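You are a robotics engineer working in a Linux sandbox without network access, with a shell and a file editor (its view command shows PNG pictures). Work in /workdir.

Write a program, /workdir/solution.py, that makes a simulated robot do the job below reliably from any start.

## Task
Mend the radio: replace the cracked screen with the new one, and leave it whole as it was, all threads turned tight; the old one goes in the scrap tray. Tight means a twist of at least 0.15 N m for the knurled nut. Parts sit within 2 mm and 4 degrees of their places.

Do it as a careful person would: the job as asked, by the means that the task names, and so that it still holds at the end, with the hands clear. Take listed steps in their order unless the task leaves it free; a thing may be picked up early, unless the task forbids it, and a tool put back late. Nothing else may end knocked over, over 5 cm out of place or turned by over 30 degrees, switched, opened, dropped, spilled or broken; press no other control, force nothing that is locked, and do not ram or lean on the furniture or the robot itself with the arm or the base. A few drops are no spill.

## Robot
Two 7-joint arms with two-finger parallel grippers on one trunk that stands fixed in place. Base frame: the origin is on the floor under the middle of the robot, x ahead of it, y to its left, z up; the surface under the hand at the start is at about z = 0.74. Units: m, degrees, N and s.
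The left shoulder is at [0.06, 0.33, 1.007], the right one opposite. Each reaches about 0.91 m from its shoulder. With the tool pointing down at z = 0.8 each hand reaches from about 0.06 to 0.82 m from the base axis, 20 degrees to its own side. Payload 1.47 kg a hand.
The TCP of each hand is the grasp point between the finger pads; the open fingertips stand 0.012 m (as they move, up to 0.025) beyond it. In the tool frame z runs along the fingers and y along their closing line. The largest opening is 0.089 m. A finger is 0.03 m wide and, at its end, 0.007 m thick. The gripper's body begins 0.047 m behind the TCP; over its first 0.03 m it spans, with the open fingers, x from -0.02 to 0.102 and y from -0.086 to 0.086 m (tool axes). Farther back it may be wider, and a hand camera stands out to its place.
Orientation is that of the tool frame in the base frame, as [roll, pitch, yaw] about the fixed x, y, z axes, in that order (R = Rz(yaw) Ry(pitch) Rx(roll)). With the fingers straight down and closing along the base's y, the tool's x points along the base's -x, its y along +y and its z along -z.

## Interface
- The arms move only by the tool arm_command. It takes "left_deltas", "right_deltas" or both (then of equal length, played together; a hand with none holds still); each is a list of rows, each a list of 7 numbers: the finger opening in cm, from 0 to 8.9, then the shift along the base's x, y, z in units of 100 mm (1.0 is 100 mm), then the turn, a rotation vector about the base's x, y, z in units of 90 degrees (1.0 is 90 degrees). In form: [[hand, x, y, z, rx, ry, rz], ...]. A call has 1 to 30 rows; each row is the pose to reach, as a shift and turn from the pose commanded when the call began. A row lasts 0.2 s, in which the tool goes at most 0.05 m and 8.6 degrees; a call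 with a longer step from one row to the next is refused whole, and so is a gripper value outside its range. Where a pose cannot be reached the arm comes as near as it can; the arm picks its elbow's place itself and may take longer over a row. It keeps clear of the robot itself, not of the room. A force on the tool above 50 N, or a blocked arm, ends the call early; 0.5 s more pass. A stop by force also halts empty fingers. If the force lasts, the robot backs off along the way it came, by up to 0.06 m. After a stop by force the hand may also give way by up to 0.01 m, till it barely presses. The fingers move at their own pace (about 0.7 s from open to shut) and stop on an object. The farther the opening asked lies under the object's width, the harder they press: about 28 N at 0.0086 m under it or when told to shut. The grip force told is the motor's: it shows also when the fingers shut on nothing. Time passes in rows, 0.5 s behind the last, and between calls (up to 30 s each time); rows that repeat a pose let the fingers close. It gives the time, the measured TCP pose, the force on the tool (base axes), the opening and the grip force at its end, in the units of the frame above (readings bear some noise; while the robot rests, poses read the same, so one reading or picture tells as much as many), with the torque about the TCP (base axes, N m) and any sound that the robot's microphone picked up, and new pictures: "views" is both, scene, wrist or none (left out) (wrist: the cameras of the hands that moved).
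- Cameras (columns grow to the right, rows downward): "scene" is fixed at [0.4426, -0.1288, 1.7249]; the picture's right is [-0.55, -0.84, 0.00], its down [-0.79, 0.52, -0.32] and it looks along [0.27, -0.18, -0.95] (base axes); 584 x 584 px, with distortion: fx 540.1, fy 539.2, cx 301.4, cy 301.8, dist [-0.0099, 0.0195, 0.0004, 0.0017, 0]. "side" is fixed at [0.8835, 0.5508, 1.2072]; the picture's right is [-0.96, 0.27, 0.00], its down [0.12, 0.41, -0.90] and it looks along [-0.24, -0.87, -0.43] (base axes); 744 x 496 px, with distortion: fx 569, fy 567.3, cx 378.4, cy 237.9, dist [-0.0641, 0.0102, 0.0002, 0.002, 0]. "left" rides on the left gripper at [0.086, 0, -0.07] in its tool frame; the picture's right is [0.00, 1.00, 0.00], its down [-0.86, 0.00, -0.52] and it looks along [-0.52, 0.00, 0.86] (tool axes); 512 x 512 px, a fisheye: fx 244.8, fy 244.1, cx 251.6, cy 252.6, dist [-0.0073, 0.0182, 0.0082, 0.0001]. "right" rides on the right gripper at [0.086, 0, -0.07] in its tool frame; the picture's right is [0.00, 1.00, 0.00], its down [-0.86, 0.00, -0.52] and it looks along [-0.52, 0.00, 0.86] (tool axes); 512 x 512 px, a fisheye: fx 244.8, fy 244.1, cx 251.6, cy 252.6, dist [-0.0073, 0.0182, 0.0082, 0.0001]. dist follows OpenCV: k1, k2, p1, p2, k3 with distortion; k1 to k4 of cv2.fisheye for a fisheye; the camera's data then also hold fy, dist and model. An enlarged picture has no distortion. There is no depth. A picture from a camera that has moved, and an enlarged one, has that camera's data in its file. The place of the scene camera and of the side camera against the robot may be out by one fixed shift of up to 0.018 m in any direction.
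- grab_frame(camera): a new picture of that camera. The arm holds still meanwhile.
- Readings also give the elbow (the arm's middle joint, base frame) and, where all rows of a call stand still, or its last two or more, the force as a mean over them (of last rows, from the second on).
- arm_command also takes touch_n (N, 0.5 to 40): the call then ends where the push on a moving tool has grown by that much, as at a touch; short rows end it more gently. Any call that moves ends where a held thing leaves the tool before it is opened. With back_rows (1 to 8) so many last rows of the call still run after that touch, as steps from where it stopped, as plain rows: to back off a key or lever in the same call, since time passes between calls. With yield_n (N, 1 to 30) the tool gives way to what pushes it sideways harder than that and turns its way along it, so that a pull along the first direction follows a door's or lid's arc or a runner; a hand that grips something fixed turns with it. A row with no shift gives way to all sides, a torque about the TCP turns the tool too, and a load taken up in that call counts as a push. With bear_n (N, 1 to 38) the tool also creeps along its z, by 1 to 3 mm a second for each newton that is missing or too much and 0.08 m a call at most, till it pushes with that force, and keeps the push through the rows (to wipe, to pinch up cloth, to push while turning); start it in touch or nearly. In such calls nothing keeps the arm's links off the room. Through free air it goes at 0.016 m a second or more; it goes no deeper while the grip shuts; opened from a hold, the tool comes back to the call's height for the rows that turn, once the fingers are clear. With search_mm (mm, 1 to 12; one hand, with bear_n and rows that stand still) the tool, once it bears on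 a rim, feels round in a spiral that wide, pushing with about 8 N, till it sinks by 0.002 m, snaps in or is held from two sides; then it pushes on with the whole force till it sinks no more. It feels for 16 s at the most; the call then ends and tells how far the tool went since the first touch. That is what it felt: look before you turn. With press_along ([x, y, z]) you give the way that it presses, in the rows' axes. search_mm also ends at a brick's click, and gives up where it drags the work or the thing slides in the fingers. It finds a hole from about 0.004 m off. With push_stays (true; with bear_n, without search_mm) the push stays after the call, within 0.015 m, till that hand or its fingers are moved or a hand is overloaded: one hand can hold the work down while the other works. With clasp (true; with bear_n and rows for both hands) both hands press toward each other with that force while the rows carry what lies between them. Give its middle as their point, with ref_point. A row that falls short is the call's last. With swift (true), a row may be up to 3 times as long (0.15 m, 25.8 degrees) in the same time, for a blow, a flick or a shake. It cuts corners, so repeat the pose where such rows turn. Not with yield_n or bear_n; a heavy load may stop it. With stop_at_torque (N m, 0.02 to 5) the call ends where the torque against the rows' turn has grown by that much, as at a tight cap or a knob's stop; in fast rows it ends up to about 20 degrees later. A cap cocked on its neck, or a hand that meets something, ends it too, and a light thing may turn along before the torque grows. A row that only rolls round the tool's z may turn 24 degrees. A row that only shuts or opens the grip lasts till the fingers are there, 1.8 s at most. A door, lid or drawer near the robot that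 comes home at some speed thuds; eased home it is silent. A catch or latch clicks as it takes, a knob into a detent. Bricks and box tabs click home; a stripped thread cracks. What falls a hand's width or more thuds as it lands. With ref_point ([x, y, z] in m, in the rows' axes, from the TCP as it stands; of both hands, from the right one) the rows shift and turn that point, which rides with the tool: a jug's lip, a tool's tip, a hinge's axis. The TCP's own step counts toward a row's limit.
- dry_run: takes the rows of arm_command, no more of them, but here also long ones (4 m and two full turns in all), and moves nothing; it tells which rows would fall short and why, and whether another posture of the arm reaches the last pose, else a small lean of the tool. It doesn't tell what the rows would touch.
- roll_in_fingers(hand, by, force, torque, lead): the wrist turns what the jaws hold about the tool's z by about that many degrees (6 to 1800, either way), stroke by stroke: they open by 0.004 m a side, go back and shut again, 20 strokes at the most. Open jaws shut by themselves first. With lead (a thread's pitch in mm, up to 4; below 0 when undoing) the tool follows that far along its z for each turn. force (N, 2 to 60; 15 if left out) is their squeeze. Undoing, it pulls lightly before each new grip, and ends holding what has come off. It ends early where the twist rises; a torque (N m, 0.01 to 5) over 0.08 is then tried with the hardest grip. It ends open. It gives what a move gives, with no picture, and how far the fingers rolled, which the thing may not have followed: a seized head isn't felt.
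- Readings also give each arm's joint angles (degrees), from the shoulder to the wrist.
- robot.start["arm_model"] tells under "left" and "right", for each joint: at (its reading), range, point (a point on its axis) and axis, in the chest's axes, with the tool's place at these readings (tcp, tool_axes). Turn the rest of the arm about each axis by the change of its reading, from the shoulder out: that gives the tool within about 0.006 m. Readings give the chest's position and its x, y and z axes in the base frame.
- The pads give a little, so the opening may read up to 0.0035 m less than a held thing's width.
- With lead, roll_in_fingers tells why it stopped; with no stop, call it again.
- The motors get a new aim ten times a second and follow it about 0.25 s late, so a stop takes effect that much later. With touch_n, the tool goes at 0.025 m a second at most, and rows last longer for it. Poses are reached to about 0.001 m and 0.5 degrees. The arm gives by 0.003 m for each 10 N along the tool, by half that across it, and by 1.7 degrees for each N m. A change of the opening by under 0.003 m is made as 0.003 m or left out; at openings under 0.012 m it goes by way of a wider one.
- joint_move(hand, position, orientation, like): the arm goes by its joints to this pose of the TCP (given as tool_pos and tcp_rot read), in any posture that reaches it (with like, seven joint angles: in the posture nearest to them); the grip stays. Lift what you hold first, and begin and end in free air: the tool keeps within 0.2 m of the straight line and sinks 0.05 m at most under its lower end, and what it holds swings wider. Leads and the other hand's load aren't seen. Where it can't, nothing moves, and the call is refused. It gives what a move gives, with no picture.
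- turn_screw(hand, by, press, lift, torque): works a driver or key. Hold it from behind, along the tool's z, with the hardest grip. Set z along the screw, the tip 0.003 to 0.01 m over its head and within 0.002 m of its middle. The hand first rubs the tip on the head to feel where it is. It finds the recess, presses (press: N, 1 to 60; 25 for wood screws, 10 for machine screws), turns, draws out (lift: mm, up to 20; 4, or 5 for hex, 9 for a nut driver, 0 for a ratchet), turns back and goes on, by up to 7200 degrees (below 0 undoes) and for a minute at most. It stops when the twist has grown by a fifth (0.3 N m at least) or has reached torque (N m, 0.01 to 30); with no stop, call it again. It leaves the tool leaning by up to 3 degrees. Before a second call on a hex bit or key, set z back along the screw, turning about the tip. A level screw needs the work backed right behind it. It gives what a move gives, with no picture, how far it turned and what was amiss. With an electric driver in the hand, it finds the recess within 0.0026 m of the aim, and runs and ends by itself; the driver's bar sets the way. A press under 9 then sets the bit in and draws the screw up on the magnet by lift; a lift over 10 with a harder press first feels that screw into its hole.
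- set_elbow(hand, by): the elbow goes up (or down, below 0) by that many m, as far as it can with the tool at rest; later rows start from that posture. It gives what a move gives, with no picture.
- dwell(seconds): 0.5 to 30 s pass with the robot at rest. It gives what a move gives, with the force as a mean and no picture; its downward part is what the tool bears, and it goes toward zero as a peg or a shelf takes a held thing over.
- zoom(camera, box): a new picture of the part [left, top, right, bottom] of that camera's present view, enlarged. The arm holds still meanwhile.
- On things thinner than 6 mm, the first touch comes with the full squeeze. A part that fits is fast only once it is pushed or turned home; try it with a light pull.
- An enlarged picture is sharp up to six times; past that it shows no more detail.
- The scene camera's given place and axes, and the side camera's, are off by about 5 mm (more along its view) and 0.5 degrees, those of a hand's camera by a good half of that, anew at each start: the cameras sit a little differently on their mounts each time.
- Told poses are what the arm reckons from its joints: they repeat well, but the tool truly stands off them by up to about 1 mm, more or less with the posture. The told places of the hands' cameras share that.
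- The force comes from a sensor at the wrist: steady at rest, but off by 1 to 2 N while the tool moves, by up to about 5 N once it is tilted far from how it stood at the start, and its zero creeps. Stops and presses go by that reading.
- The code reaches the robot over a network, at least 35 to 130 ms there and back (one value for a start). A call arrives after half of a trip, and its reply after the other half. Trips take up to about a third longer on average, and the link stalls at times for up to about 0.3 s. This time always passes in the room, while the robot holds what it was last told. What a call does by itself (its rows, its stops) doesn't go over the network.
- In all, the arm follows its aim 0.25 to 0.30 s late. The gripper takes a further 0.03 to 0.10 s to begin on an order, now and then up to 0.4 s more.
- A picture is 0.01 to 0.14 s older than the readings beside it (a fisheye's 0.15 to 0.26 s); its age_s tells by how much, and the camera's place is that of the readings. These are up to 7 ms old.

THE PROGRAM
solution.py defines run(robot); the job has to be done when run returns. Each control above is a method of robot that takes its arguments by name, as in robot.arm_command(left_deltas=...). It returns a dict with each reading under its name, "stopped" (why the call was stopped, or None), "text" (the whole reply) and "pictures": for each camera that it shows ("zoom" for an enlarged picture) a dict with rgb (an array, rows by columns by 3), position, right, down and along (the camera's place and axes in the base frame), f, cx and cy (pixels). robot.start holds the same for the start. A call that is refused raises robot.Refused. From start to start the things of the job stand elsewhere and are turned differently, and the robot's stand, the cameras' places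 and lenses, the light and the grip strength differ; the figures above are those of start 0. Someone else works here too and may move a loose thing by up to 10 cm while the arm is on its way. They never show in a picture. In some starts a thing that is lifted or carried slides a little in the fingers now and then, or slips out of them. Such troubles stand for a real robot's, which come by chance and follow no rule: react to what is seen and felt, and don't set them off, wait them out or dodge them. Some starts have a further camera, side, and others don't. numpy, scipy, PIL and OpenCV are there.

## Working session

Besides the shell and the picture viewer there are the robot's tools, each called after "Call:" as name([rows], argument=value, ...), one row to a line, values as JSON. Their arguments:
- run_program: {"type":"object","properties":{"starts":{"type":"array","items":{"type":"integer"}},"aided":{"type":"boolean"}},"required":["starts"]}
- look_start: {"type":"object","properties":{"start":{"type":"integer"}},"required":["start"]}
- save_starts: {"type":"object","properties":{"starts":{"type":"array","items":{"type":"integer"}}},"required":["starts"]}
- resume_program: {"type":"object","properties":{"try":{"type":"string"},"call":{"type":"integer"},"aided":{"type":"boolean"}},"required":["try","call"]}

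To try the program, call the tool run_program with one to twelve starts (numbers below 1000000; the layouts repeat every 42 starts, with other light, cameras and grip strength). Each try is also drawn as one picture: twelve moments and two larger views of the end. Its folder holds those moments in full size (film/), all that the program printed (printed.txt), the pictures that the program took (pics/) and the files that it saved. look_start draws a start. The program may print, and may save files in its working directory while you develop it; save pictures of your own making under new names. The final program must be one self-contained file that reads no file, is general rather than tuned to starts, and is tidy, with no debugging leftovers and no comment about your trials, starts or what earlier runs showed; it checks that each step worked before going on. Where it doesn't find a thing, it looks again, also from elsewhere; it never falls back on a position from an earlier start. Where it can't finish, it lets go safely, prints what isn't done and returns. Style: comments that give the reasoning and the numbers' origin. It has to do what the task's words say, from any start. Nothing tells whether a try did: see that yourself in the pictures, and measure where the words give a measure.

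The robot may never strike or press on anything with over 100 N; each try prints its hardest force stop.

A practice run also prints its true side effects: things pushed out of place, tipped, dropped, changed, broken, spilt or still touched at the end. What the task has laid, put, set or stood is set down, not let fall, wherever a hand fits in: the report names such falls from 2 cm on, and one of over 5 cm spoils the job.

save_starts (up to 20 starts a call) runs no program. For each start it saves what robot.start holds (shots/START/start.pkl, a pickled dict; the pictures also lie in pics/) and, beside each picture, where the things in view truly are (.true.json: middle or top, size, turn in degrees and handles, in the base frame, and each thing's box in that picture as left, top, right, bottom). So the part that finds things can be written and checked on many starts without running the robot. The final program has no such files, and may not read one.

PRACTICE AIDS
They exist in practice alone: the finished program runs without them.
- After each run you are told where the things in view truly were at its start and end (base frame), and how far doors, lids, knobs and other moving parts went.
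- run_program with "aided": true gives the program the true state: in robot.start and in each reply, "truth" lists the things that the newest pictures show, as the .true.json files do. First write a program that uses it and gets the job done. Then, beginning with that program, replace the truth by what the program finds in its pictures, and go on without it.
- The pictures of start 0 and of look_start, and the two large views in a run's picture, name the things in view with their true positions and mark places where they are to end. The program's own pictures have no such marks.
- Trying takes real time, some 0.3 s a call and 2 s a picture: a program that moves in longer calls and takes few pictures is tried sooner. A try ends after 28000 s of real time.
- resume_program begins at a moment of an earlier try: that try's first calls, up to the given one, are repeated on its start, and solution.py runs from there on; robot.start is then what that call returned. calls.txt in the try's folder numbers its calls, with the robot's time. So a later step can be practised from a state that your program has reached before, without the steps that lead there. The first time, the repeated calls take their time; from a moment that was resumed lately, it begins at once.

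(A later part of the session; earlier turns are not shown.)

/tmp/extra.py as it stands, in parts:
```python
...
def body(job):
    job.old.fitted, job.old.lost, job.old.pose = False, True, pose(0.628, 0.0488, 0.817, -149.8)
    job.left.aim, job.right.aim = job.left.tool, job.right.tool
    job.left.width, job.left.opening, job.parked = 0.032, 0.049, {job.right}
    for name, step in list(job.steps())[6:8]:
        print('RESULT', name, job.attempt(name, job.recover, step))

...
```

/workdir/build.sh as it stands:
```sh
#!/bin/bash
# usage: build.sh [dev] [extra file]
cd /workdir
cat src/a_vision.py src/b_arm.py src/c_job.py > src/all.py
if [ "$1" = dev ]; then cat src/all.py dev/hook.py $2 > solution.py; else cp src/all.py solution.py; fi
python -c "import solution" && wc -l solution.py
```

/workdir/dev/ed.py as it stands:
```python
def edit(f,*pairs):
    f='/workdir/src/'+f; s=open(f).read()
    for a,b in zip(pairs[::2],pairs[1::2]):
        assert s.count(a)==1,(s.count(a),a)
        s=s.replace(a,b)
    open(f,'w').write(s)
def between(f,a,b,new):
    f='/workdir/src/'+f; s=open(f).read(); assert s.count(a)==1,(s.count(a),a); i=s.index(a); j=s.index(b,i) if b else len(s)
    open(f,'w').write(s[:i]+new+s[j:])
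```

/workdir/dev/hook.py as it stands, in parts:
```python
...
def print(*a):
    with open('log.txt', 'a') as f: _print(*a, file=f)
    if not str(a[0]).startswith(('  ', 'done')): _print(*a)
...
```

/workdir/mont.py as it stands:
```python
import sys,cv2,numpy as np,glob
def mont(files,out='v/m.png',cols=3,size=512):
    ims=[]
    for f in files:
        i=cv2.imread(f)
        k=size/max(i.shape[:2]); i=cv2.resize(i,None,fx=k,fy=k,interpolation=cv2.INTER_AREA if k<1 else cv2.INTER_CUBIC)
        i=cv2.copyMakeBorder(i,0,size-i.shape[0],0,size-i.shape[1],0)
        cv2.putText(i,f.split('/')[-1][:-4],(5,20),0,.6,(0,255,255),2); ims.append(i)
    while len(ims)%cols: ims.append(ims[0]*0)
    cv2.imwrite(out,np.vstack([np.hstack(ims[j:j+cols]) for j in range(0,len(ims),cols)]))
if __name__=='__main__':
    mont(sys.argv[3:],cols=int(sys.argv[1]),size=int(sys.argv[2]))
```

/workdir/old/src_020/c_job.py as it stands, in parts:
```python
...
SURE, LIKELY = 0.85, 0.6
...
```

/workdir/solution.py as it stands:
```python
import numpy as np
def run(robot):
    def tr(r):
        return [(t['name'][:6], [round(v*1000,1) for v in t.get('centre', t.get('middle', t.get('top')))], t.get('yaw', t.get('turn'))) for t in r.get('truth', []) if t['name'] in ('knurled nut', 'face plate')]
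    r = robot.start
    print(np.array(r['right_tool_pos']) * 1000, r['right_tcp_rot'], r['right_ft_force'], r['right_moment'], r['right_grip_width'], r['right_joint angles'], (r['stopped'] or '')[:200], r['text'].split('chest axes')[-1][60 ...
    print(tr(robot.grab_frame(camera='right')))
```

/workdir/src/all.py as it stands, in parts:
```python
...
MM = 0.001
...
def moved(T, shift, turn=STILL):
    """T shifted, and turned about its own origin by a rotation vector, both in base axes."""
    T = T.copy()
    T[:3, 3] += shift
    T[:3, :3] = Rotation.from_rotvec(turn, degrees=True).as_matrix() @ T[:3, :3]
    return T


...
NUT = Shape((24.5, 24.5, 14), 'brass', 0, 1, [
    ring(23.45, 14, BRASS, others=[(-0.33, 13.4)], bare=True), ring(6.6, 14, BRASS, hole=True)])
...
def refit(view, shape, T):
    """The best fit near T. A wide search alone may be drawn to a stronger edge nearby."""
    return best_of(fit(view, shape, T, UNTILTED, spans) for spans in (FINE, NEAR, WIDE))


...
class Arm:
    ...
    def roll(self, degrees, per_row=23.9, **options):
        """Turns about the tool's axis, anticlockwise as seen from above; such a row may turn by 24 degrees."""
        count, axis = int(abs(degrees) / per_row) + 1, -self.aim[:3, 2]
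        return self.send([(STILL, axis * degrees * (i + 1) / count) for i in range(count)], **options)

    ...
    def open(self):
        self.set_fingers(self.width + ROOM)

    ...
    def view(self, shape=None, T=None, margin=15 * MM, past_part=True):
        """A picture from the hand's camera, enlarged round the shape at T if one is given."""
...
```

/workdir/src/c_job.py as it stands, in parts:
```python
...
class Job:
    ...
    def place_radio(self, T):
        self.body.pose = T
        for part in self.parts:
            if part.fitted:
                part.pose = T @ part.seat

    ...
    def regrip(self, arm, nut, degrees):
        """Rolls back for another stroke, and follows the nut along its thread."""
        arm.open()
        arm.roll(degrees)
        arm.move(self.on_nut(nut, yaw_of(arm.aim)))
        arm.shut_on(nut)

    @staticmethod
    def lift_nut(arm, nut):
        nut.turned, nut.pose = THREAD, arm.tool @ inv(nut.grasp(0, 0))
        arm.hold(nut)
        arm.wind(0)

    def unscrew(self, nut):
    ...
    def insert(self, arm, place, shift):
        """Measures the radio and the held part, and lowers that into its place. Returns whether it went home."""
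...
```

Call:
resume_program(try="runs/055_start243", call=361, aided=true)

```text
start 243: the program ran to its end; ended at 599 s after 1 calls; force stops 0; side effects: none; picture: runs/064_start243/film.png
truly, at the start (base frame, m): radio body middle [0.725, -0.247, 0.773], turned -127.0 degrees; new screen middle [0.528, -0.183, 0.749], turned 129.0 degrees; screen frame middle [0.673, -0.207, 0.775], turned -127.0 degrees; face plate middle [0.709, -0.235, 0.783], turned -127.0 degrees; knurled nut middle [0.708, -0.154, 0.789], turned -127.0 degrees; knurled nut middle [0.631, -0.256, 0.789], turned -127.0 degrees; cracked screen middle [0.673, -0.207, 0.77], turned -127.0 degrees; scrap top [0.765, 0.048, 0.744], turned -112.0 degrees
truly, at the end (base frame, m): radio body middle [0.72, -0.245, 0.773], turned -126.0 degrees; new screen middle [0.667, -0.207, 0.77], turned 54.0 degrees; screen frame middle [0.667, -0.207, 0.775], turned -126.0 degrees; face plate middle [0.703, -0.234, 0.783], turned -126.0 degrees; knurled nut middle [0.701, -0.153, 0.791], turned -75.0 degrees; knurled nut middle [0.435, -0.255, 0.747], turned -36.0 degrees; cracked screen middle [0.764, 0.048, 0.753], turned 158.0 degrees; scrap top [0.765, 0.048, 0.744], turned -112.0 degrees; scrap tray middle [0.765, 0.048, 0.752], turned -112.0 degrees; leaflet middle [0.986, -0.285, 0.873], turned -91.0 degrees
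[ 708.3 -153.8  813.4] [179.8, 0.1, -127.2] [-0.1, -0.4, 0.1] [0.06, -0.02, 0.0] 0.0416 [26.4, 51.4, -18.2, 68.2, 16.2, 62.9, 134.5]  
[('face p', [703.0, -234.0, 783.0], -126.0), ('knurle', [701.0, -153.0, 791.0], -75.0), ('knurle', [435.0, -255.0, 747.0], -36.0)]
```

Call:
resume_program(try="runs/055_start243", call=363, aided=true)

```text
start 243: the program ran to its end; ended at 603 s after 1 calls; force stops 0; side effects: none; picture: runs/065_start243/film.png
truly, at the start (base frame, m): radio body middle [0.725, -0.247, 0.773], turned -127.0 degrees; new screen middle [0.528, -0.183, 0.749], turned 129.0 degrees; screen frame middle [0.673, -0.207, 0.775], turned -127.0 degrees; face plate middle [0.709, -0.235, 0.783], turned -127.0 degrees; knurled nut middle [0.708, -0.154, 0.789], turned -127.0 degrees; knurled nut middle [0.631, -0.256, 0.789], turned -127.0 degrees; cracked screen middle [0.673, -0.207, 0.77], turned -127.0 degrees; scrap top [0.765, 0.048, 0.744], turned -112.0 degrees
truly, at the end (base frame, m): radio body middle [0.72, -0.245, 0.773], turned -126.0 degrees; new screen middle [0.667, -0.207, 0.77], turned 54.0 degrees; screen frame middle [0.667, -0.207, 0.775], turned -126.0 degrees; face plate middle [0.703, -0.234, 0.783], turned -126.0 degrees; knurled nut middle [0.701, -0.153, 0.791], turned -75.0 degrees; knurled nut middle [0.435, -0.255, 0.747], turned -36.0 degrees; cracked screen middle [0.764, 0.048, 0.753], turned 158.0 degrees; scrap top [0.765, 0.048, 0.744], turned -112.0 degrees; scrap tray middle [0.765, 0.048, 0.752], turned -112.0 degrees; leaflet middle [0.986, -0.285, 0.873], turned -91.0 degrees
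[ 707.6 -153.2  812. ] [179.9, -0.1, 173.0] [0.3, -0.3, 0.1] [0.05, 0.04, 0.0] 0.0416 [-6.0, 55.7, 35.6, 67.6, -31.6, 66.1, -142.9]  
[('face p', [703.0, -234.0, 783.0], -126.0), ('knurle', [701.0, -153.0, 791.0], -75.0), ('knurle', [435.0, -255.0, 747.0], -36.0)]
```

```bash
cd /workdir && python - <<'E'
import sys; sys.path.insert(0,'dev')
from ed import edit
edit('c_job.py', '''        """Rolls back for another stroke, and follows the nut along its thread."""
        arm.open()
        arm.roll(degrees)
''', '''        """Rolls back for another stroke, and follows the nut along its thread.

        The radio may shift as the fingers let go, and a nut that is held off the tool's axis would drag it round.
        The camera tells the nut's place to about 1 mm from here, so a shift counts from 2 mm on."""
        arm.open()
        arm.roll(degrees)
        expected = self.body.pose @ nut.seat
        support, seen = refit(arm.view(NUT, expected), NUT, expected)
        shift = (seen - expected)[:3, 3] * [1, 1, 0]
        if support > SURE and norm(shift) > 2 * MM:
            self.place_radio(moved(self.body.pose, shift))
''')
E
./build.sh && python dev/mock.py 0 1 2 3 | tail -4; ./build.sh dev
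```

```text
1446 solution.py
0 OK t 684 tilt 20 {'left', 'right'} [] ['the radio is mended']
1 OK t 639 tilt 0 {'right'} [] ['the radio is mended']
2 OK t 667 tilt 5 {'right'} [] ['the radio is mended']
3 OK t 685 tilt 20 {'left', 'right'} [] ['the radio is mended']
1535 solution.py
```

Call:
run_program(starts=[240,243,236,238,244,247,157,156], aided=true)

```text
start 240: the program ran to its end; ended at 840 s after 534 calls; force stops 0; side effects: none; picture: runs/066_start240/film.png
truly, at the start (base frame, m): radio body middle [0.734, -0.43, 0.773], turned -132.0 degrees; new screen middle [0.47, -0.259, 0.749], turned 3.0 degrees; screen frame middle [0.685, -0.385, 0.775], turned -132.0 degrees; face plate middle [0.719, -0.416, 0.783], turned -132.0 degrees; knurled nut middle [0.725, -0.335, 0.789], turned -132.0 degrees; knurled nut middle [0.639, -0.43, 0.789], turned -132.0 degrees; cracked screen middle [0.685, -0.385, 0.77], turned -132.0 degrees; scrap top [0.672, -0.088, 0.744], turned -31.0 degrees; scrap tray middle [0.672, -0.088, 0.752], turned -31.0 degrees
truly, at the end (base frame, m): radio body middle [0.735, -0.428, 0.773], turned -135.0 degrees; new screen middle [0.688, -0.382, 0.77], turned 45.0 degrees; screen frame middle [0.688, -0.383, 0.775], turned -135.0 degrees; face plate middle [0.721, -0.414, 0.783], turned -135.0 degrees; knurled nut middle [0.73, -0.333, 0.789], turned -82.0 degrees; knurled nut middle [0.64, -0.424, 0.789], turned -79.0 degrees; cracked screen middle [0.672, -0.088, 0.753], turned -159.0 degrees; scrap top [0.672, -0.088, 0.744], turned -31.0 degrees
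fit the face plate: the face plate slipped out of the fingers
fit the face plate: the face plate slipped out of the fingers
the radio is mended
END clock 840.1 calls 534

start 243: the program ran to its end; ended at 765 s after 478 calls; force stops 0; side effects: none; picture: runs/066_start243/film.png
truly, at the start (base frame, m): radio body middle [0.725, -0.247, 0.773], turned -127.0 degrees; new screen middle [0.528, -0.183, 0.749], turned 129.0 degrees; screen frame middle [0.673, -0.207, 0.775], turned -127.0 degrees; face plate middle [0.709, -0.235, 0.783], turned -127.0 degrees; knurled nut middle [0.708, -0.154, 0.789], turned -127.0 degrees; knurled nut middle [0.631, -0.256, 0.789], turned -127.0 degrees; cracked screen middle [0.673, -0.207, 0.77], turned -127.0 degrees; scrap top [0.765, 0.048, 0.744], turned -112.0 degrees
truly, at the end (base frame, m): radio body middle [0.718, -0.244, 0.773], turned -124.0 degrees; new screen middle [0.664, -0.208, 0.77], turned 56.0 degrees; screen frame middle [0.664, -0.208, 0.775], turned -124.0 degrees; face plate middle [0.702, -0.234, 0.783], turned -124.0 degrees; knurled nut middle [0.697, -0.152, 0.789], turned -46.0 degrees; knurled nut middle [0.625, -0.258, 0.789], turned -71.0 degrees; cracked screen middle [0.764, 0.048, 0.753], turned 159.0 degrees; scrap top [0.765, 0.048, 0.744], turned -112.0 degrees
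the radio is mended
END clock 765.3 calls 478

start 236: the program ran to its end; ended at 781 s after 490 calls; force stops 0; side effects: none; picture: runs/066_start236/film.png
truly, at the start (base frame, m): radio body middle [0.786, -0.213, 0.773], turned -88.0 degrees; new screen middle [0.625, -0.166, 0.749], turned 50.0 degrees; screen frame middle [0.72, -0.215, 0.775], turned -88.0 degrees; face plate middle [0.766, -0.213, 0.783], turned -88.0 degrees; knurled nut middle [0.714, -0.151, 0.789], turned -88.0 degrees; knurled nut middle [0.719, -0.279, 0.789], turned -88.0 degrees; cracked screen middle [0.72, -0.215, 0.77], turned -88.0 degrees; scrap top [0.654, 0.013, 0.744], turned -159.0 degrees; scrap tray middle [0.654, 0.013, 0.752], turned -159.0 degrees
truly, at the end (base frame, m): radio body middle [0.784, -0.212, 0.773], turned -89.0 degrees; new screen middle [0.718, -0.214, 0.77], turned 91.0 degrees; screen frame middle [0.718, -0.213, 0.775], turned -89.0 degrees; face plate middle [0.765, -0.212, 0.783], turned -89.0 degrees; knurled nut middle [0.712, -0.15, 0.789], turned -40.0 degrees; knurled nut middle [0.715, -0.278, 0.789], turned -32.0 degrees; cracked screen middle [0.654, 0.014, 0.753], turned 152.0 degrees; scrap top [0.654, 0.013, 0.744], turned -159.0 degrees
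the radio is mended
END clock 781.2 calls 490

start 238: the program ran to its end; ended at 832 s after 501 calls; force stops 0; side effects: none; picture: runs/066_start238/film.png
truly, at the start (base frame, m): radio body middle [0.741, -0.132, 0.773], turned -100.0 degrees; new screen middle [0.659, 0.046, 0.749], turned -86.0 degrees; screen frame middle [0.677, -0.12, 0.775], turned -100.0 degrees; face plate middle [0.722, -0.129, 0.783], turned -100.0 degrees; knurled nut middle [0.684, -0.057, 0.789], turned -100.0 degrees; knurled nut middle [0.661, -0.183, 0.789], turned -100.0 degrees; cracked screen middle [0.677, -0.12, 0.77], turned -100.0 degrees; scrap top [0.825, 0.155, 0.744], turned -110.0 degrees
truly, at the end (base frame, m): radio body middle [0.74, -0.132, 0.773], turned -101.0 degrees; new screen middle [0.675, -0.12, 0.77], turned -101.0 degrees; screen frame middle [0.675, -0.12, 0.775], turned -101.0 degrees; face plate middle [0.72, -0.129, 0.783], turned -101.0 degrees; knurled nut middle [0.683, -0.056, 0.789], turned -45.0 degrees; knurled nut middle [0.659, -0.182, 0.789], turned -35.0 degrees; cracked screen middle [0.826, 0.155, 0.753], turned 167.0 degrees; scrap top [0.825, 0.155, 0.744], turned -110.0 degrees
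the radio is mended
END clock 831.6 calls 501

start 244: the program ran to its end; ended at 816 s after 502 calls; force stops 0; side effects: none; picture: runs/066_start244/film.png
truly, at the start (base frame, m): radio body middle [0.626, -0.257, 0.773], turned -54.0 degrees; new screen middle [0.506, -0.077, 0.749], turned 116.0 degrees; screen frame middle [0.573, -0.296, 0.775], turned -54.0 degrees; face plate middle [0.61, -0.269, 0.783], turned -54.0 degrees; knurled nut middle [0.532, -0.247, 0.789], turned -54.0 degrees; knurled nut middle [0.607, -0.35, 0.789], turned -54.0 degrees; cracked screen middle [0.573, -0.296, 0.77], turned -54.0 degrees; scrap top [0.633, 0.201, 0.744], turned -67.0 degrees; scrap tray middle [0.633, 0.201, 0.752], turned -67.0 degrees
truly, at the end (base frame, m): radio body middle [0.625, -0.261, 0.773], turned -55.0 degrees; new screen middle [0.571, -0.299, 0.77], turned 126.0 degrees; screen frame middle [0.572, -0.299, 0.775], turned -54.0 degrees; face plate middle [0.609, -0.273, 0.783], turned -55.0 degrees; knurled nut middle [0.531, -0.249, 0.789], turned 2.0 degrees; knurled nut middle [0.605, -0.354, 0.789], turned 12.0 degrees; cracked screen middle [0.632, 0.2, 0.753], turned -13.0 degrees; scrap top [0.633, 0.201, 0.744], turned -67.0 degrees
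take out the face plate: the face plate slipped out of the fingers
fit the face plate: the fingers did not shut on the face plate
the radio is mended
END clock 816.2 calls 502

start 247: the program ran to its end; ended at 816 s after 513 calls; force stops 0; side effects: none; picture: runs/066_start247/film.png
truly, at the start (base frame, m): radio body middle [0.551, -0.236, 0.773], turned -92.0 degrees; new screen middle [0.608, -0.101, 0.749], turned 37.0 degrees; screen frame middle [0.486, -0.234, 0.775], turned -92.0 degrees; face plate middle [0.532, -0.235, 0.783], turned -92.0 degrees; knurled nut middle [0.484, -0.17, 0.789], turned -92.0 degrees; knurled nut middle [0.479, -0.297, 0.789], turned -92.0 degrees; cracked screen middle [0.486, -0.234, 0.77], turned -92.0 degrees; scrap top [0.866, 0.038, 0.744], turned -94.0 degrees
truly, at the end (base frame, m): radio body middle [0.549, -0.235, 0.773], turned -92.0 degrees; new screen middle [0.484, -0.232, 0.77], turned 88.0 degrees; screen frame middle [0.484, -0.232, 0.775], turned -92.0 degrees; face plate middle [0.53, -0.233, 0.783], turned -92.0 degrees; knurled nut middle [0.482, -0.168, 0.789], turned -51.0 degrees; knurled nut middle [0.477, -0.296, 0.789], turned -31.0 degrees; cracked screen middle [0.866, 0.039, 0.753], turned 160.0 degrees; scrap top [0.866, 0.038, 0.744], turned -94.0 degrees
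fit the screen frame: the fingers did not shut on the screen frame
the radio is mended
END clock 815.6 calls 513

start 157: the program ran to its end; ended at 789 s after 504 calls; force stops 0; side effects: none; picture: runs/066_start157/film.png
truly, at the start (base frame, m): radio body middle [0.56, -0.057, 0.773], turned -104.0 degrees; new screen middle [0.809, -0.101, 0.749], turned -19.0 degrees; screen frame middle [0.496, -0.042, 0.775], turned -104.0 degrees; face plate middle [0.541, -0.053, 0.783], turned -104.0 degrees; knurled nut middle [0.508, 0.021, 0.789], turned -104.0 degrees; knurled nut middle [0.477, -0.103, 0.789], turned -104.0 degrees; cracked screen middle [0.496, -0.042, 0.77], turned -104.0 degrees; scrap top [0.595, 0.167, 0.744], turned 156.0 degrees; scrap tray middle [0.595, 0.167, 0.752], turned 156.0 degrees
truly, at the end (base frame, m): radio body middle [0.559, -0.056, 0.773], turned -104.0 degrees; new screen middle [0.495, -0.04, 0.77], turned 76.0 degrees; screen frame middle [0.495, -0.04, 0.775], turned -104.0 degrees; face plate middle [0.539, -0.051, 0.783], turned -104.0 degrees; knurled nut middle [0.506, 0.023, 0.789], turned -35.0 degrees; knurled nut middle [0.476, -0.101, 0.789], turned -50.0 degrees; cracked screen middle [0.595, 0.167, 0.753], turned 163.0 degrees; scrap top [0.595, 0.167, 0.744], turned 156.0 degrees
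the radio is mended
END clock 789.0 calls 504

start 156: the program ran to its end; ended at 735 s after 481 calls; force stops 0; side effects: none; picture: runs/066_start156/film.png
truly, at the start (base frame, m): radio body middle [0.734, -0.43, 0.773], turned -132.0 degrees; new screen middle [0.47, -0.259, 0.749], turned 3.0 degrees; screen frame middle [0.685, -0.385, 0.775], turned -132.0 degrees; face plate middle [0.719, -0.416, 0.783], turned -132.0 degrees; knurled nut middle [0.725, -0.335, 0.789], turned -132.0 degrees; knurled nut middle [0.639, -0.43, 0.789], turned -132.0 degrees; cracked screen middle [0.685, -0.385, 0.77], turned -132.0 degrees; scrap top [0.672, -0.088, 0.744], turned -31.0 degrees; scrap tray middle [0.672, -0.088, 0.752], turned -31.0 degrees
truly, at the end (base frame, m): radio body middle [0.733, -0.428, 0.773], turned -133.0 degrees; new screen middle [0.684, -0.384, 0.77], turned 47.0 degrees; screen frame middle [0.685, -0.384, 0.775], turned -133.0 degrees; face plate middle [0.718, -0.415, 0.783], turned -133.0 degrees; knurled nut middle [0.725, -0.334, 0.789], turned -80.0 degrees; knurled nut middle [0.638, -0.428, 0.789], turned -75.0 degrees; cracked screen middle [0.672, -0.088, 0.753], turned -158.0 degrees; scrap top [0.672, -0.088, 0.744], turned -31.0 degrees
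screw the left nut on tight: the fingers did not shut on the left nut
the radio is mended
END clock 735.1 calls 481
```

```bash
cd /workdir; for s in 243 240; do echo == $s; grep -E "regrip<|step (un)?screw" runs/066_start$s/log.txt | cut -c1-140; done; python - <<'E'
import re,glob,numpy as np
R=[]
for f in sorted(glob.glob('runs/066*/log.txt')):
    for l in open(f):
        if 'fit NUT regrip' in l:
            m=re.search(r' d \((\S+) (\S+) (\S+) \|.* q (\S+)',l); R.append([*map(float,m.groups())])
R=np.array(R); d=np.hypot(R[:,0],R[:,1])
print(len(R),'q',np.percentile(R[:,3],[0,5,25,50,100]),'d',np.percentile(d,[25,50,75,90,95,100]),'n>2',(d>2).sum(),'z',np.percentile(R[:,2],[0,5,50,95,100]))
E
```

```text
== 243
  [  54.3 #31] step unscrew the left nut
  [  73.4 #43] fit NUT regrip<unscrew (708.3 -154.4 782.0 | 0.0 0.0 -127.3) d (-0.4 0.6 1.0 | 0.0 0.0 -0.0) q 0.98 pic 43
  [  83.0 #49] fit NUT regrip<unscrew (707.9 -152.0 782.9 | 0.0 0.0 -127.3) d (-2.2 -1.2 1.0 | 0.0 0.0 -0.0) q 1.00 pic 49
  [  92.8 #55] fit NUT regrip<unscrew (708.7 -153.1 783.8 | 0.0 0.0 -127.3) d (0.5 1.3 1.1 | 0.0 0.0 -0.0) q 1.00 pic 55
  [ 102.5 #61] fit NUT regrip<unscrew (708.1 -152.2 785.4 | 0.0 0.0 -127.3) d (0.0 0.3 1.9 | 0.0 0.0 -0.0) q 1.00 pic 61
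  [ 112.4 #67] fit NUT regrip<unscrew (708.0 -152.4 785.5 | 0.0 0.0 -127.3) d (0.3 0.3 1.2 | 0.0 0.0 -0.0) q 1.00 pic 67
  [ 121.8 #73] fit NUT regrip<unscrew (708.2 -152.4 786.2 | 0.0 0.0 -127.3) d (0.2 0.5 1.1 | 0.0 0.0 -0.0) q 1.00 pic 73
  [ 134.9 #82] fit NUT regrip<unscrew (708.7 -150.9 787.3 | 0.0 0.0 -127.3) d (-1.3 -0.1 1.3 | 0.0 0.0 -0.0) q 1.00 pic 82
  [ 159.8 #97] step unscrew the right nut
  [ 179.0 #109] fit NUT regrip<unscrew (631.1 -252.6 782.0 | 0.0 0.0 -127.9) d (-0.8 0.2 -0.2 | 0.0 0.0 -0.0) q 0.97 pic 109
  [ 189.1 #115] fit NUT regrip<unscrew (630.5 -251.8 781.7 | 0.0 0.0 -127.9) d (-1.2 -0.8 -1.4 | 0.0 0.0 -0.0) q 1.00 pic 115
  [ 198.5 #121] fit NUT regrip<unscrew (630.8 -252.8 783.6 | 0.0 0.0 -127.9) d (-0.5 0.1 -0.3 | 0.0 0.0 -0.0) q 1.00 pic 121
  [ 208.5 #127] fit NUT regrip<unscrew (630.9 -252.4 784.1 | 0.0 0.0 -127.9) d (-0.9 -0.1 -0.6 | 0.0 0.0 -0.0) q 1.00 pic 127
  [ 218.5 #133] fit NUT regrip<unscrew (631.1 -252.7 785.4 | 0.0 0.0 -127.9) d (-0.8 0.3 -0.1 | 0.0 0.0 -0.0) q 1.00 pic 133
  [ 228.3 #139] fit NUT regrip<unscrew (631.3 -252.8 786.2 | 0.0 0.0 -127.9) d (-0.9 0.5 -0.2 | 0.0 0.0 -0.0) q 1.00 pic 139
  [ 240.4 #147] fit NUT regrip<unscrew (631.1 -252.2 787.1 | 0.0 0.0 -127.9) d (-1.2 -0.1 -0.1 | 0.0 0.0 -0.0) q 1.00 pic 147
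  [ 499.0 #308] step screw the left nut on tight
  [ 551.8 #347] fit NUT regrip<catch_thread (708.6 -150.0 787.5 | 0.0 0.0 -127.2) d (-0.5 1.3 -0.4 | 0.0 0.0 0.0) q 1.00 pic 347
  [ 562.9 #353] fit NUT regrip<screw_on (707.3 -149.6 786.4 | 0.0 0.0 -127.2) d (-0.1 0.1 -0.7 | 0.0 0.0 0.0) q 1.00 pic 353
  [ 574.1 #359] fit NUT regrip<screw_on (708.1 -150.3 786.4 | 0.0 0.0 -127.2) d (-0.0 1.1 0.1 | 0.0 0.0 0.0) q 1.00 pic 359
  [ 583.9 #365] fit NUT regrip<screw_on (707.5 -149.8 785.3 | 0.0 0.0 -127.2) d (-0.0 0.3 -0.1 | 0.0 0.0 0.0) q 1.00 pic 365
  [ 593.6 #371] fit NUT regrip<screw_on (705.7 -149.2 784.4 | 0.0 0.0 -127.2) d (0.6 -1.5 -0.2 | 0.0 0.0 0.0) q 1.00 pic 371
  [ 605.6 #377] fit NUT regrip<screw_on (700.5 -149.9 783.0 | 0.0 0.0 -127.2) d (4.2 -5.2 -0.7 | 0.0 0.0 0.0) q 0.97 pic 377
  [ 617.9 #383] fit NUT regrip<screw_on (700.8 -150.8 782.4 | 0.0 0.0 -127.2) d (0.6 0.7 -0.5 | 0.0 0.0 0.0) q 0.93 pic 383
  [ 626.2 #390] step screw the right nut on tight
  [ 681.1 #430] fit NUT regrip<catch_thread (625.5 -255.7 787.1 | 0.0 0.0 -125.6) d (0.5 -0.0 0.8 | 0.0 0.0 0.0) q 1.00 pic 430
  [ 690.8 #436] fit NUT regrip<screw_on (625.6 -256.6 786.5 | 0.0 0.0 -125.6) d (1.1 0.6 1.0 | 0.0 0.0 0.0) q 1.00 pic 436
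  [ 701.9 #442] fit NUT regrip<screw_on (626.0 -257.0 786.0 | 0.0 0.0 -125.6) d (1.3 1.2 1.4 | 0.0 0.0 0.0) q 1.00 pic 442
  [ 711.6 #448] fit NUT regrip<screw_on (625.5 -256.8 784.8 | 0.0 0.0 -125.6) d (1.4 0.7 0.9 | 0.0 0.0 0.0) q 1.00 pic 448
  [ 721.2 #454] fit NUT regrip<screw_on (625.2 -257.9 783.2 | 0.0 0.0 -125.6) d (2.5 1.1 0.2 | 0.0 0.0 0.0) q 1.00 pic 454
  [ 733.8 #460] fit NUT regrip<screw_on (625.7 -259.4 782.7 | 0.0 0.0 -125.6) d (0.8 1.3 0.5 | 0.0 0.0 0.0) q 0.97 pic 460
  [ 747.6 #466] fit NUT regrip<screw_on (625.0 -259.7 782.0 | 0.0 0.0 -125.6) d (1.5 0.8 0.7 | 0.0 0.0 0.0) q 0.92 pic 466
== 240
  [  59.4 #35] step unscrew the left nut
  [  79.0 #47] fit NUT regrip<unscrew (725.5 -333.3 780.9 | 0.0 0.0 -132.0) d (-1.2 -1.2 -1.3 | 0.0 0.0 -0.0) q 0.97 pic 47
  [  88.7 #53] fit NUT regrip<unscrew (726.3 -334.1 782.4 | 0.0 0.0 -132.0) d (-1.2 -0.1 -0.7 | 0.0 0.0 -0.0) q 1.00 pic 53
  [  98.5 #59] fit NUT regrip<unscrew (726.1 -333.4 783.6 | 0.0 0.0 -132.0) d (-1.6 -0.8 -0.3 | 0.0 0.0 -0.0) q 1.00 pic 59
  [ 108.3 #65] fit NUT regrip<unscrew (725.4 -335.2 783.1 | 0.0 0.0 -132.0) d (0.2 0.0 -1.6 | 0.0 0.0 -0.0) q 1.00 pic 65
  [ 118.0 #71] fit NUT regrip<unscrew (724.9 -335.6 784.8 | 0.0 0.0 -132.0) d (0.8 -0.1 -0.8 | 0.0 0.0 -0.0) q 1.00 pic 71
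  [ 127.4 #77] fit NUT regrip<unscrew (725.6 -334.7 787.5 | 0.0 0.0 -132.0) d (-0.3 -0.2 1.1 | 0.0 0.0 -0.0) q 1.00 pic 77
  [ 139.4 #85] fit NUT regrip<unscrew (726.5 -333.0 786.9 | 0.0 0.0 -132.0) d (-2.1 -0.7 -0.4 | 0.0 0.0 -0.0) q 1.00 pic 85
  [ 163.7 #100] step unscrew the right nut
  [ 182.3 #112] fit NUT regrip<unscrew (640.7 -428.0 782.0 | 0.0 0.0 -132.6) d (-0.5 0.1 -0.8 | 0.0 0.0 0.0) q 0.95 pic 112
  [ 191.9 #118] fit NUT regrip<unscrew (640.5 -426.9 782.5 | 0.0 0.0 -132.6) d (-1.3 -0.8 -1.1 | 0.0 0.0 0.0) q 1.00 pic 118
  [ 201.6 #124] fit NUT regrip<unscrew (641.3 -428.0 784.5 | 0.0 0.0 -132.6) d (-1.0 0.6 0.1 | 0.0 0.0 0.0) q 1.00 pic 124
  [ 211.1 #130] fit NUT regrip<unscrew (639.7 -428.6 782.9 | 0.0 0.0 -132.6) d (0.5 -0.2 -2.4 | 0.0 0.0 0.0) q 1.00 pic 130
  [ 220.4 #136] fit NUT regrip<unscrew (640.1 -428.4 784.7 | 0.0 0.0 -132.6) d (0.1 -0.1 -1.4 | 0.0 0.0 0.0) q 1.00 pic 136
  [ 230.0 #142] fit NUT regrip<unscrew (639.9 -426.7 785.0 | 0.0 0.0 -132.6) d (-1.0 -1.3 -1.9 | 0.0 0.0 0.0) q 1.00 pic 142
  [ 241.5 #150] fit NUT regrip<unscrew (639.7 -428.5 786.1 | 0.0 0.0 -132.6) d (0.5 -0.3 -1.7 | 0.0 0.0 0.0) q 1.00 pic 150
  [ 555.7 #350] step screw the left nut on tight
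  [ 622.1 #402] fit NUT regrip<catch_thread (727.1 -333.9 787.1 | 0.0 0.0 -132.3) d (0.9 1.0 -0.3 | 0.0 0.0 -0.0) q 1.00 pic 402
  [ 631.9 #408] fit NUT regrip<screw_on (727.1 -332.4 786.7 | 0.0 0.0 -132.3) d (-0.2 0.0 0.1 | 0.0 0.0 -0.0) q 1.00 pic 408
  [ 643.2 #414] fit NUT regrip<screw_on (727.6 -333.5 786.2 | 0.0 0.0 -132.3) d (0.3 1.1 0.4 | 0.0 0.0 -0.0) q 1.00 pic 414
  [ 652.8 #420] fit NUT regrip<screw_on (726.8 -330.6 784.3 | 0.0 0.0 -132.3) d (-1.3 -1.5 -0.6 | 0.0 0.0 -0.0) q 1.00 pic 420
  [ 666.3 #426] fit NUT regrip<screw_on (727.9 -332.5 782.9 | 0.0 0.0 -132.3) d (-0.6 0.6 -1.2 | 0.0 0.0 -0.0) q 1.00 pic 426
  [ 680.1 #432] fit NUT regrip<screw_on (731.4 -331.2 782.1 | 0.0 0.0 -132.3) d (-3.9 2.4 -1.1 | 0.0 0.0 -0.0) q 0.97 pic 432
  [ 692.6 #438] fit NUT regrip<screw_on (731.5 -332.3 781.5 | 0.0 0.0 -132.3) d (0.7 0.8 -0.9 | 0.0 0.0 -0.0) q 0.93 pic 438
  [ 699.6 #444] step screw the right nut on tight
  [ 753.9 #485] fit NUT regrip<catch_thread (642.4 -424.0 786.3 | 0.0 0.0 -132.7) d (0.2 0.4 -1.1 | 0.0 0.0 -0.0) q 1.00 pic 485
  [ 763.4 #491] fit NUT regrip<screw_on (642.4 -423.7 786.6 | 0.0 0.0 -132.7) d (-0.0 0.2 0.0 | 0.0 0.0 -0.0) q 1.00 pic 491
  [ 772.9 #497] fit NUT regrip<screw_on (641.8 -423.3 784.6 | 0.0 0.0 -132.7) d (0.1 -0.5 -1.2 | 0.0 0.0 -0.0) q 1.00 pic 497
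  [ 782.2 #503] fit NUT regrip<screw_on (642.1 -423.1 784.1 | 0.0 0.0 -132.7) d (-0.3 -0.5 -0.8 | 0.0 0.0 -0.0) q 1.00 pic 503
  [ 795.9 #509] fit NUT regrip<screw_on (641.6 -424.9 782.7 | 0.0 0.0 -132.7) d (1.4 0.4 -1.3 | 0.0 0.0 -0.0) q 1.00 pic 509
  [ 808.0 #515] fit NUT regrip<screw_on (641.9 -422.4 782.3 | 0.0 0.0 -132.7) d (-0.6 -1.1 -0.9 | 0.0 0.0 -0.0) q 0.95 pic 515
  [ 821.5 #521] fit NUT regrip<screw_on (642.3 -424.1 782.3 | 0.0 0.0 -132.7) d (0.3 0.4 -0.0 | 0.0 0.0 -0.0) q 0.92 pic 521
224 q [0.9  0.93 1.   1.   1.  ] d [0.4472136  0.80622577 1.20415946 1.65347885 1.87236841 6.68430999] n>2 9 z [-2.5 -1.6 -0.3  1.1  1.9]
```

```bash
cd /workdir && awk '/#364\]/{f=1} /#390\]/{f=0} f' runs/066_start243/log.txt | cut -c1-225; echo; awk '/#419\]/{f=1} /#436\]/{f=0} f' runs/066_start240/log.txt | cut -c1-225
```

```text
    [ 583.9 #364] r roll 13 [  4.15   0.     0.     0.    -0.    -0.   300.  ]  -> [ 707.3 -149.   813.6] [179.9, -0.1, 174.2] F [-0.3, 0.0, 0.3] Mz 0.0 w 0.0419 g 0.1 j -7 57 40 -142 | 
  [ 583.9 #365] fit NUT regrip<screw_on (707.5 -149.8 785.3 | 0.0 0.0 -127.2) d (-0.0 0.3 -0.1 | 0.0 0.0 0.0) q 1.00 pic 365
    [ 584.9 #366] r move 1 [ 4.15  0.    0.   -0.83 -0.   -0.    0.  ]  -> [ 707.4 -149.3  812.8] [-180.0, -0.2, 174.0] F [0.1, -0.1, 0.0] Mz 0.0 w 0.0416 g 0.2 j -7 57 39 -142 | 
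    [ 586.1 #367] r set_fingers 1 [0. 0. 0. 0. 0. 0. 0.]  -> [ 707.4 -149.6  812.8] [-180.0, -0.1, 174.1] F [0.0, -0.8, 0.4] Mz 0.0 w 0.0248 g 28.3 j -7 57 39 -142 | 
    [ 589.4 #368] r roll 13 [   0.    0.    0.    0.    0.    0. -300.] {'stop_at_torque': 0.2} -> [ 707.  -149.   811.7] [179.7, 0.0, -125.6] F [-0.4, 2.8, 0.1] Mz 0.02 w 0.0248 g 27.6 j 22 50 -10 136 | 
    [ 590.4 #369] r set_fingers 1 [4.15 0.   0.   0.   0.   0.   0.  ]  -> [ 707.1 -150.   813.2] [179.9, 0.0, -125.6] F [0.1, -0.1, 0.0] Mz 0.0 w 0.0416 g 0.1 j 22 50 -10 136 | 
    [ 593.6 #370] r roll 13 [  4.15   0.     0.     0.    -0.    -0.   300.  ]  -> [ 707.  -149.3  813.1] [-179.9, 0.2, 174.8] F [0.0, -0.1, 0.2] Mz 0.0 w 0.0416 g 0.0 j -8 57 40 -142 | 
  [ 593.6 #371] fit NUT regrip<screw_on (705.7 -149.2 784.4 | 0.0 0.0 -127.2) d (0.6 -1.5 -0.2 | 0.0 0.0 0.0) q 1.00 pic 371
    [ 594.6 #372] r move 1 [ 4.15  0.    0.   -0.83 -0.   -0.    0.  ]  -> [ 707.1 -149.7  811.9] [-179.8, 0.2, 174.4] F [0.1, -0.5, 0.2] Mz 0.0 w 0.0416 g 0.1 j -8 57 40 -141 | 
    [ 595.6 #373] r set_fingers 1 [0. 0. 0. 0. 0. 0. 0.]  -> [ 707.1 -150.   811.9] [-179.7, 0.1, 174.4] F [-0.3, -0.9, 0.1] Mz 0.02 w 0.0236 g 27.8 j -7 57 40 -141 | 
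    [ 601.4 #374] r roll 26 [   0.    0.    0.    0.    0.    0. -300.] {'stop_at_torque': 0.2} -> [ 706.6 -148.   810.7] [179.7, 0.0, -126.0] F [0.6, 2.9, -0.4] Mz 0.01 w 0.0236 g 27.6 j 23 50 -12 136 | 
    [ 602.4 #375] r set_fingers 1 [4.15 0.   0.   0.   0.   0.   0.  ]  -> [ 707.1 -150.1  812.7] [-179.8, 0.2, -125.6] F [0.5, -0.2, 0.4] Mz 0.0 w 0.0409 g 0.0 j 23 50 -12 135 | 
    [ 605.6 #376] r roll 13 [  4.15   0.     0.     0.    -0.    -0.   300.  ]  -> [ 707.8 -149.8  812.2] [179.8, -0.2, 174.6] F [-0.2, -0.2, 0.2] Mz -0.01 w 0.0409 g 0.1 j -7 57 39 -142 | 
  [ 605.6 #377] fit NUT regrip<screw_on (700.5 -149.9 783.0 | 0.0 0.0 -127.2) d (4.2 -5.2 -0.7 | 0.0 0.0 0.0) q 0.97 pic 377
    [ 606.6 #378] r move 1 [ 4.15 -6.67 -0.2  -0.83 -0.   -0.   -0.  ]  -> [ 699.9 -150.3  811.9] [179.8, -0.2, 174.3] F [-0.1, -0.2, 0.2] Mz 0.0 w 0.0409 g 0.0 j -9 56 41 -141 | 
    [ 607.8 #379] r set_fingers 1 [0. 0. 0. 0. 0. 0. 0.]  -> [ 700.3 -150.7  811.4] [179.8, -0.2, 174.2] F [0.2, -1.3, 0.4] Mz 0.0 w 0.0245 g 27.6 j -9 56 41 -141 | 
    [ 613.6 #380] r roll 26 [   0.    0.    0.    0.    0.    0. -300.] {'stop_at_torque': 0.2} -> [ 700.  -149.9  810.6] [179.9, 0.2, -126.0] F [0.6, 0.0, 0.3] Mz 0.0 w 0.0239 g 27.9 j 23 48 -12 136 | 
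    [ 614.7 #381] r set_fingers 1 [4.15 0.   0.   0.   0.   0.   0.  ]  -> [ 700.4 -149.8  811.7] [179.9, 0.1, -125.9] F [-0.5, -0.3, -0.3] Mz -0.01 w 0.0412 g 0.0 j 23 49 -12 136 | 
    [ 617.9 #382] r roll 13 [  4.15   0.     0.     0.    -0.    -0.   300.  ]  -> [ 700.2 -150.1  811.1] [179.8, 0.1, 174.7] F [-0.1, -0.1, -0.1] Mz -0.01 w 0.0412 g 0.0 j -9 55 40 -141 | 
  [ 617.9 #383] fit NUT regrip<screw_on (700.8 -150.8 782.4 | 0.0 0.0 -127.2) d (0.6 0.7 -0.5 | 0.0 0.0 0.0) q 0.93 pic 383
    [ 618.9 #384] r move 1 [ 4.15  0.    0.   -0.83 -0.   -0.    0.  ]  -> [ 700.5 -149.7  810.3] [179.8, 0.0, 174.3] F [0.5, -0.3, 0.3] Mz 0.0 w 0.0412 g 0.0 j -8 56 40 -141 | 
    [ 619.9 #385] r set_fingers 1 [0. 0. 0. 0. 0. 0. 0.]  -> [ 700.4 -149.8  810.3] [179.9, 0.0, 174.3] F [0.1, -0.8, 0.3] Mz 0.0 w 0.0248 g 27.9 j -8 56 40 -141 | 
    [ 622.7 #386] r roll 26 [   0.    0.    0.    0.    0.    0. -300.] {'stop_at_torque': 0.2} -> [ 700.1 -150.3  809.4] [-179.8, -0.1, 75.3] F [-2.1, -0.6, 0.4] Mz -0.09 w 0.0239 g 28.0 j 0 51 24 -49 | stopped in row 10 (ri
    [ 623.5 #387] r roll 1 [ 0.    0.    0.    0.   -0.02  0.02 -6.  ]  -> [ 700.  -150.3  809.3] [-179.8, -0.1, 69.9] F [1.1, -0.3, 0.2] Mz 0.17 w 0.0236 g 28.4 j 0 51 23 -44 | 
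    [ 624.3 #388] r roll 1 [ 0.    0.    0.    0.   -0.02  0.02 -6.  ]  -> [ 700.  -150.2  809.2] [-179.8, -0.1, 64.1] F [-0.3, -0.2, 0.0] Mz 0.21 w 0.0236 g 28.1 j 1 50 22 -38 | 
    [ 625.1 #389] r roll 1 [ 0.    0.    0.    0.   -0.02  0.02 -6.  ]  -> [ 700.  -150.1  809.2] [-179.8, -0.1, 58.3] F [0.3, -0.8, 0.2] Mz 0.36 w 0.0239 g 28.3 j 1 50 21 -33 | 

    [ 652.8 #419] r roll 13 [  4.15   0.     0.     0.    -0.    -0.   300.  ]  -> [ 726.5 -331.7  813.4] [179.8, 0.1, 152.7] F [0.1, -0.4, 0.0] Mz -0.01 w 0.0416 g 0.1 j -17 51 27 -141 | 
  [ 652.8 #420] fit NUT regrip<screw_on (726.8 -330.6 784.3 | 0.0 0.0 -132.3) d (-1.3 -1.5 -0.6 | 0.0 0.0 -0.0) q 1.00 pic 420
    [ 653.7 #421] r move 1 [ 4.15  0.    0.   -0.83  0.   -0.    0.  ]  -> [ 727.1 -332.3  812.3] [179.9, 0.1, 152.3] F [-0.1, -0.4, -0.1] Mz 0.0 w 0.0416 g 0.0 j -17 52 27 -140 | 
    [ 654.7 #422] r set_fingers 1 [0. 0. 0. 0. 0. 0. 0.]  -> [ 726.8 -332.5  812.2] [179.9, 0.1, 152.3] F [-0.9, -0.8, 0.2] Mz -0.02 w 0.0234 g 28.1 j -17 52 27 -140 | 
    [ 661.3 #423] r roll 26 [   0.    0.    0.    0.    0.    0. -300.] {'stop_at_torque': 0.2} -> [ 726.7 -332.4  811.9] [179.5, 0.0, -147.8] F [-0.3, -0.7, -1.4] Mz -0.02 w 0.0234 g 27.8 j 16 52 -26 135 | 
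    [ 663.1 #424] r set_fingers 1 [4.15 0.   0.   0.   0.   0.   0.  ]  -> [ 727.1 -332.6  812.9] [-179.9, 0.1, -147.8] F [-0.1, -0.6, 0.0] Mz 0.0 w 0.042 g 0.1 j 16 51 -26 136 | 
    [ 666.3 #425] r roll 13 [  4.15   0.     0.     0.    -0.    -0.   300.  ]  -> [ 726.8 -332.4  812.6] [179.9, 0.3, 152.4] F [0.1, -0.7, 0.0] Mz 0.0 w 0.042 g 0.1 j -17 51 27 -140 | 
  [ 666.3 #426] fit NUT regrip<screw_on (727.9 -332.5 782.9 | 0.0 0.0 -132.3) d (-0.6 0.6 -1.2 | 0.0 0.0 -0.0) q 1.00 pic 426
    [ 667.3 #427] r move 1 [ 4.15  0.    0.   -0.83  0.   -0.    0.  ]  -> [ 726.9 -332.3  811.4] [179.9, 0.3, 152.2] F [0.1, -0.7, -0.1] Mz -0.01 w 0.042 g 0.1 j -17 51 27 -140 | 
    [ 668.5 #428] r set_fingers 1 [0. 0. 0. 0. 0. 0. 0.]  -> [ 726.8 -332.3  811.3] [180.0, 0.3, 152.2] F [-0.2, -0.6, 0.1] Mz 0.02 w 0.0248 g 28.3 j -17 51 27 -140 | 
    [ 675.1 #429] r roll 26 [   0.    0.    0.    0.    0.    0. -300.] {'stop_at_torque': 0.2} -> [ 726.8 -332.4  811.3] [179.8, 0.2, -147.9] F [-0.3, -1.5, -0.9] Mz -0.02 w 0.0248 g 28.1 j 16 51 -26 135 | 
    [ 676.9 #430] r set_fingers 1 [4.15 0.   0.   0.   0.   0.   0.  ]  -> [ 727.3 -332.6  811.9] [-180.0, 0.0, -147.8] F [-0.1, -0.8, 0.0] Mz 0.0 w 0.0416 g 0.1 j 16 52 -26 136 | 
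    [ 680.1 #431] r roll 13 [  4.15   0.     0.     0.    -0.    -0.   300.  ]  -> [ 726.7 -332.2  811.5] [179.9, -0.2, 152.5] F [-0.3, -0.7, -0.3] Mz -0.01 w 0.0416 g 0.1 j -17 52 27 -141 | 
  [ 680.1 #432] fit NUT regrip<screw_on (731.4 -331.2 782.1 | 0.0 0.0 -132.3) d (-3.9 2.4 -1.1 | 0.0 0.0 -0.0) q 0.97 pic 432
    [ 681.0 #433] r move 1 [ 4.15  4.4   1.32 -0.83  0.   -0.    0.  ]  -> [ 731.2 -331.3  810.7] [-180.0, 0.1, 152.3] F [0.1, -0.8, 0.1] Mz 0.0 w 0.0416 g 0.0 j -16 53 27 -140 | 
    [ 682.5 #434] r set_fingers 1 [0. 0. 0. 0. 0. 0. 0.]  -> [ 730.8 -332.2  810.6] [180.0, 0.1, 152.2] F [-1.9, -2.9, 0.5] Mz 0.0 w 0.0248 g 28.0 j -16 53 27 -140 | 
    [ 688.4 #435] r roll 26 [   0.    0.    0.    0.    0.    0. -300.] {'stop_at_torque': 0.2} -> [ 731.  -331.6  809.1] [-180.0, -0.3, -148.0] F [-1.2, -2.8, 0.0] Mz 0.02 w 0.0248 g 27.4 j 16 53 -26 136 | 
```

```bash
cd /workdir && python mont.py 3 500 runs/066_start243/f0371.jpg runs/066_start243/f0377.jpg runs/066_start240/f0432.jpg
```

```text
(no output)
```

View /workdir/v/m.png

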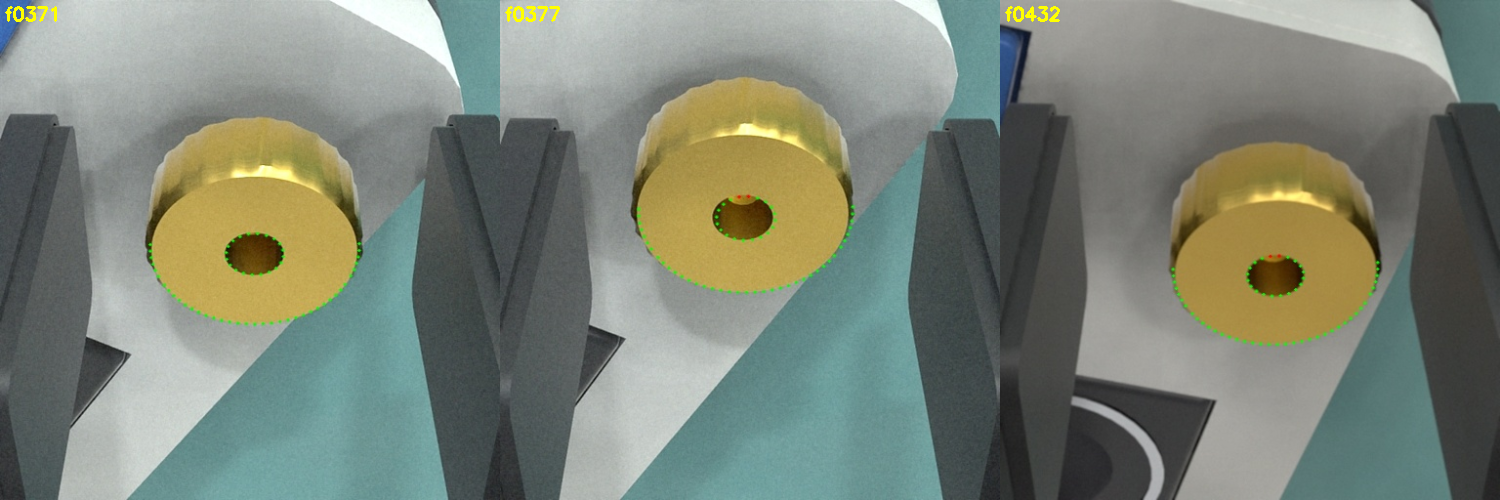

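```bash
cd /workdir && ./build.sh && awk 'length>120{print FILENAME": "FNR}' solution.py; python dev/mock.py 2>&1 | awk '{print $2}' | sort | uniq -c; cp solution.py old/final_candidate_4.py; rm -rf old/src_067; cp -r src old/src_067
```

```text
1446 solution.py
     42 OK
```

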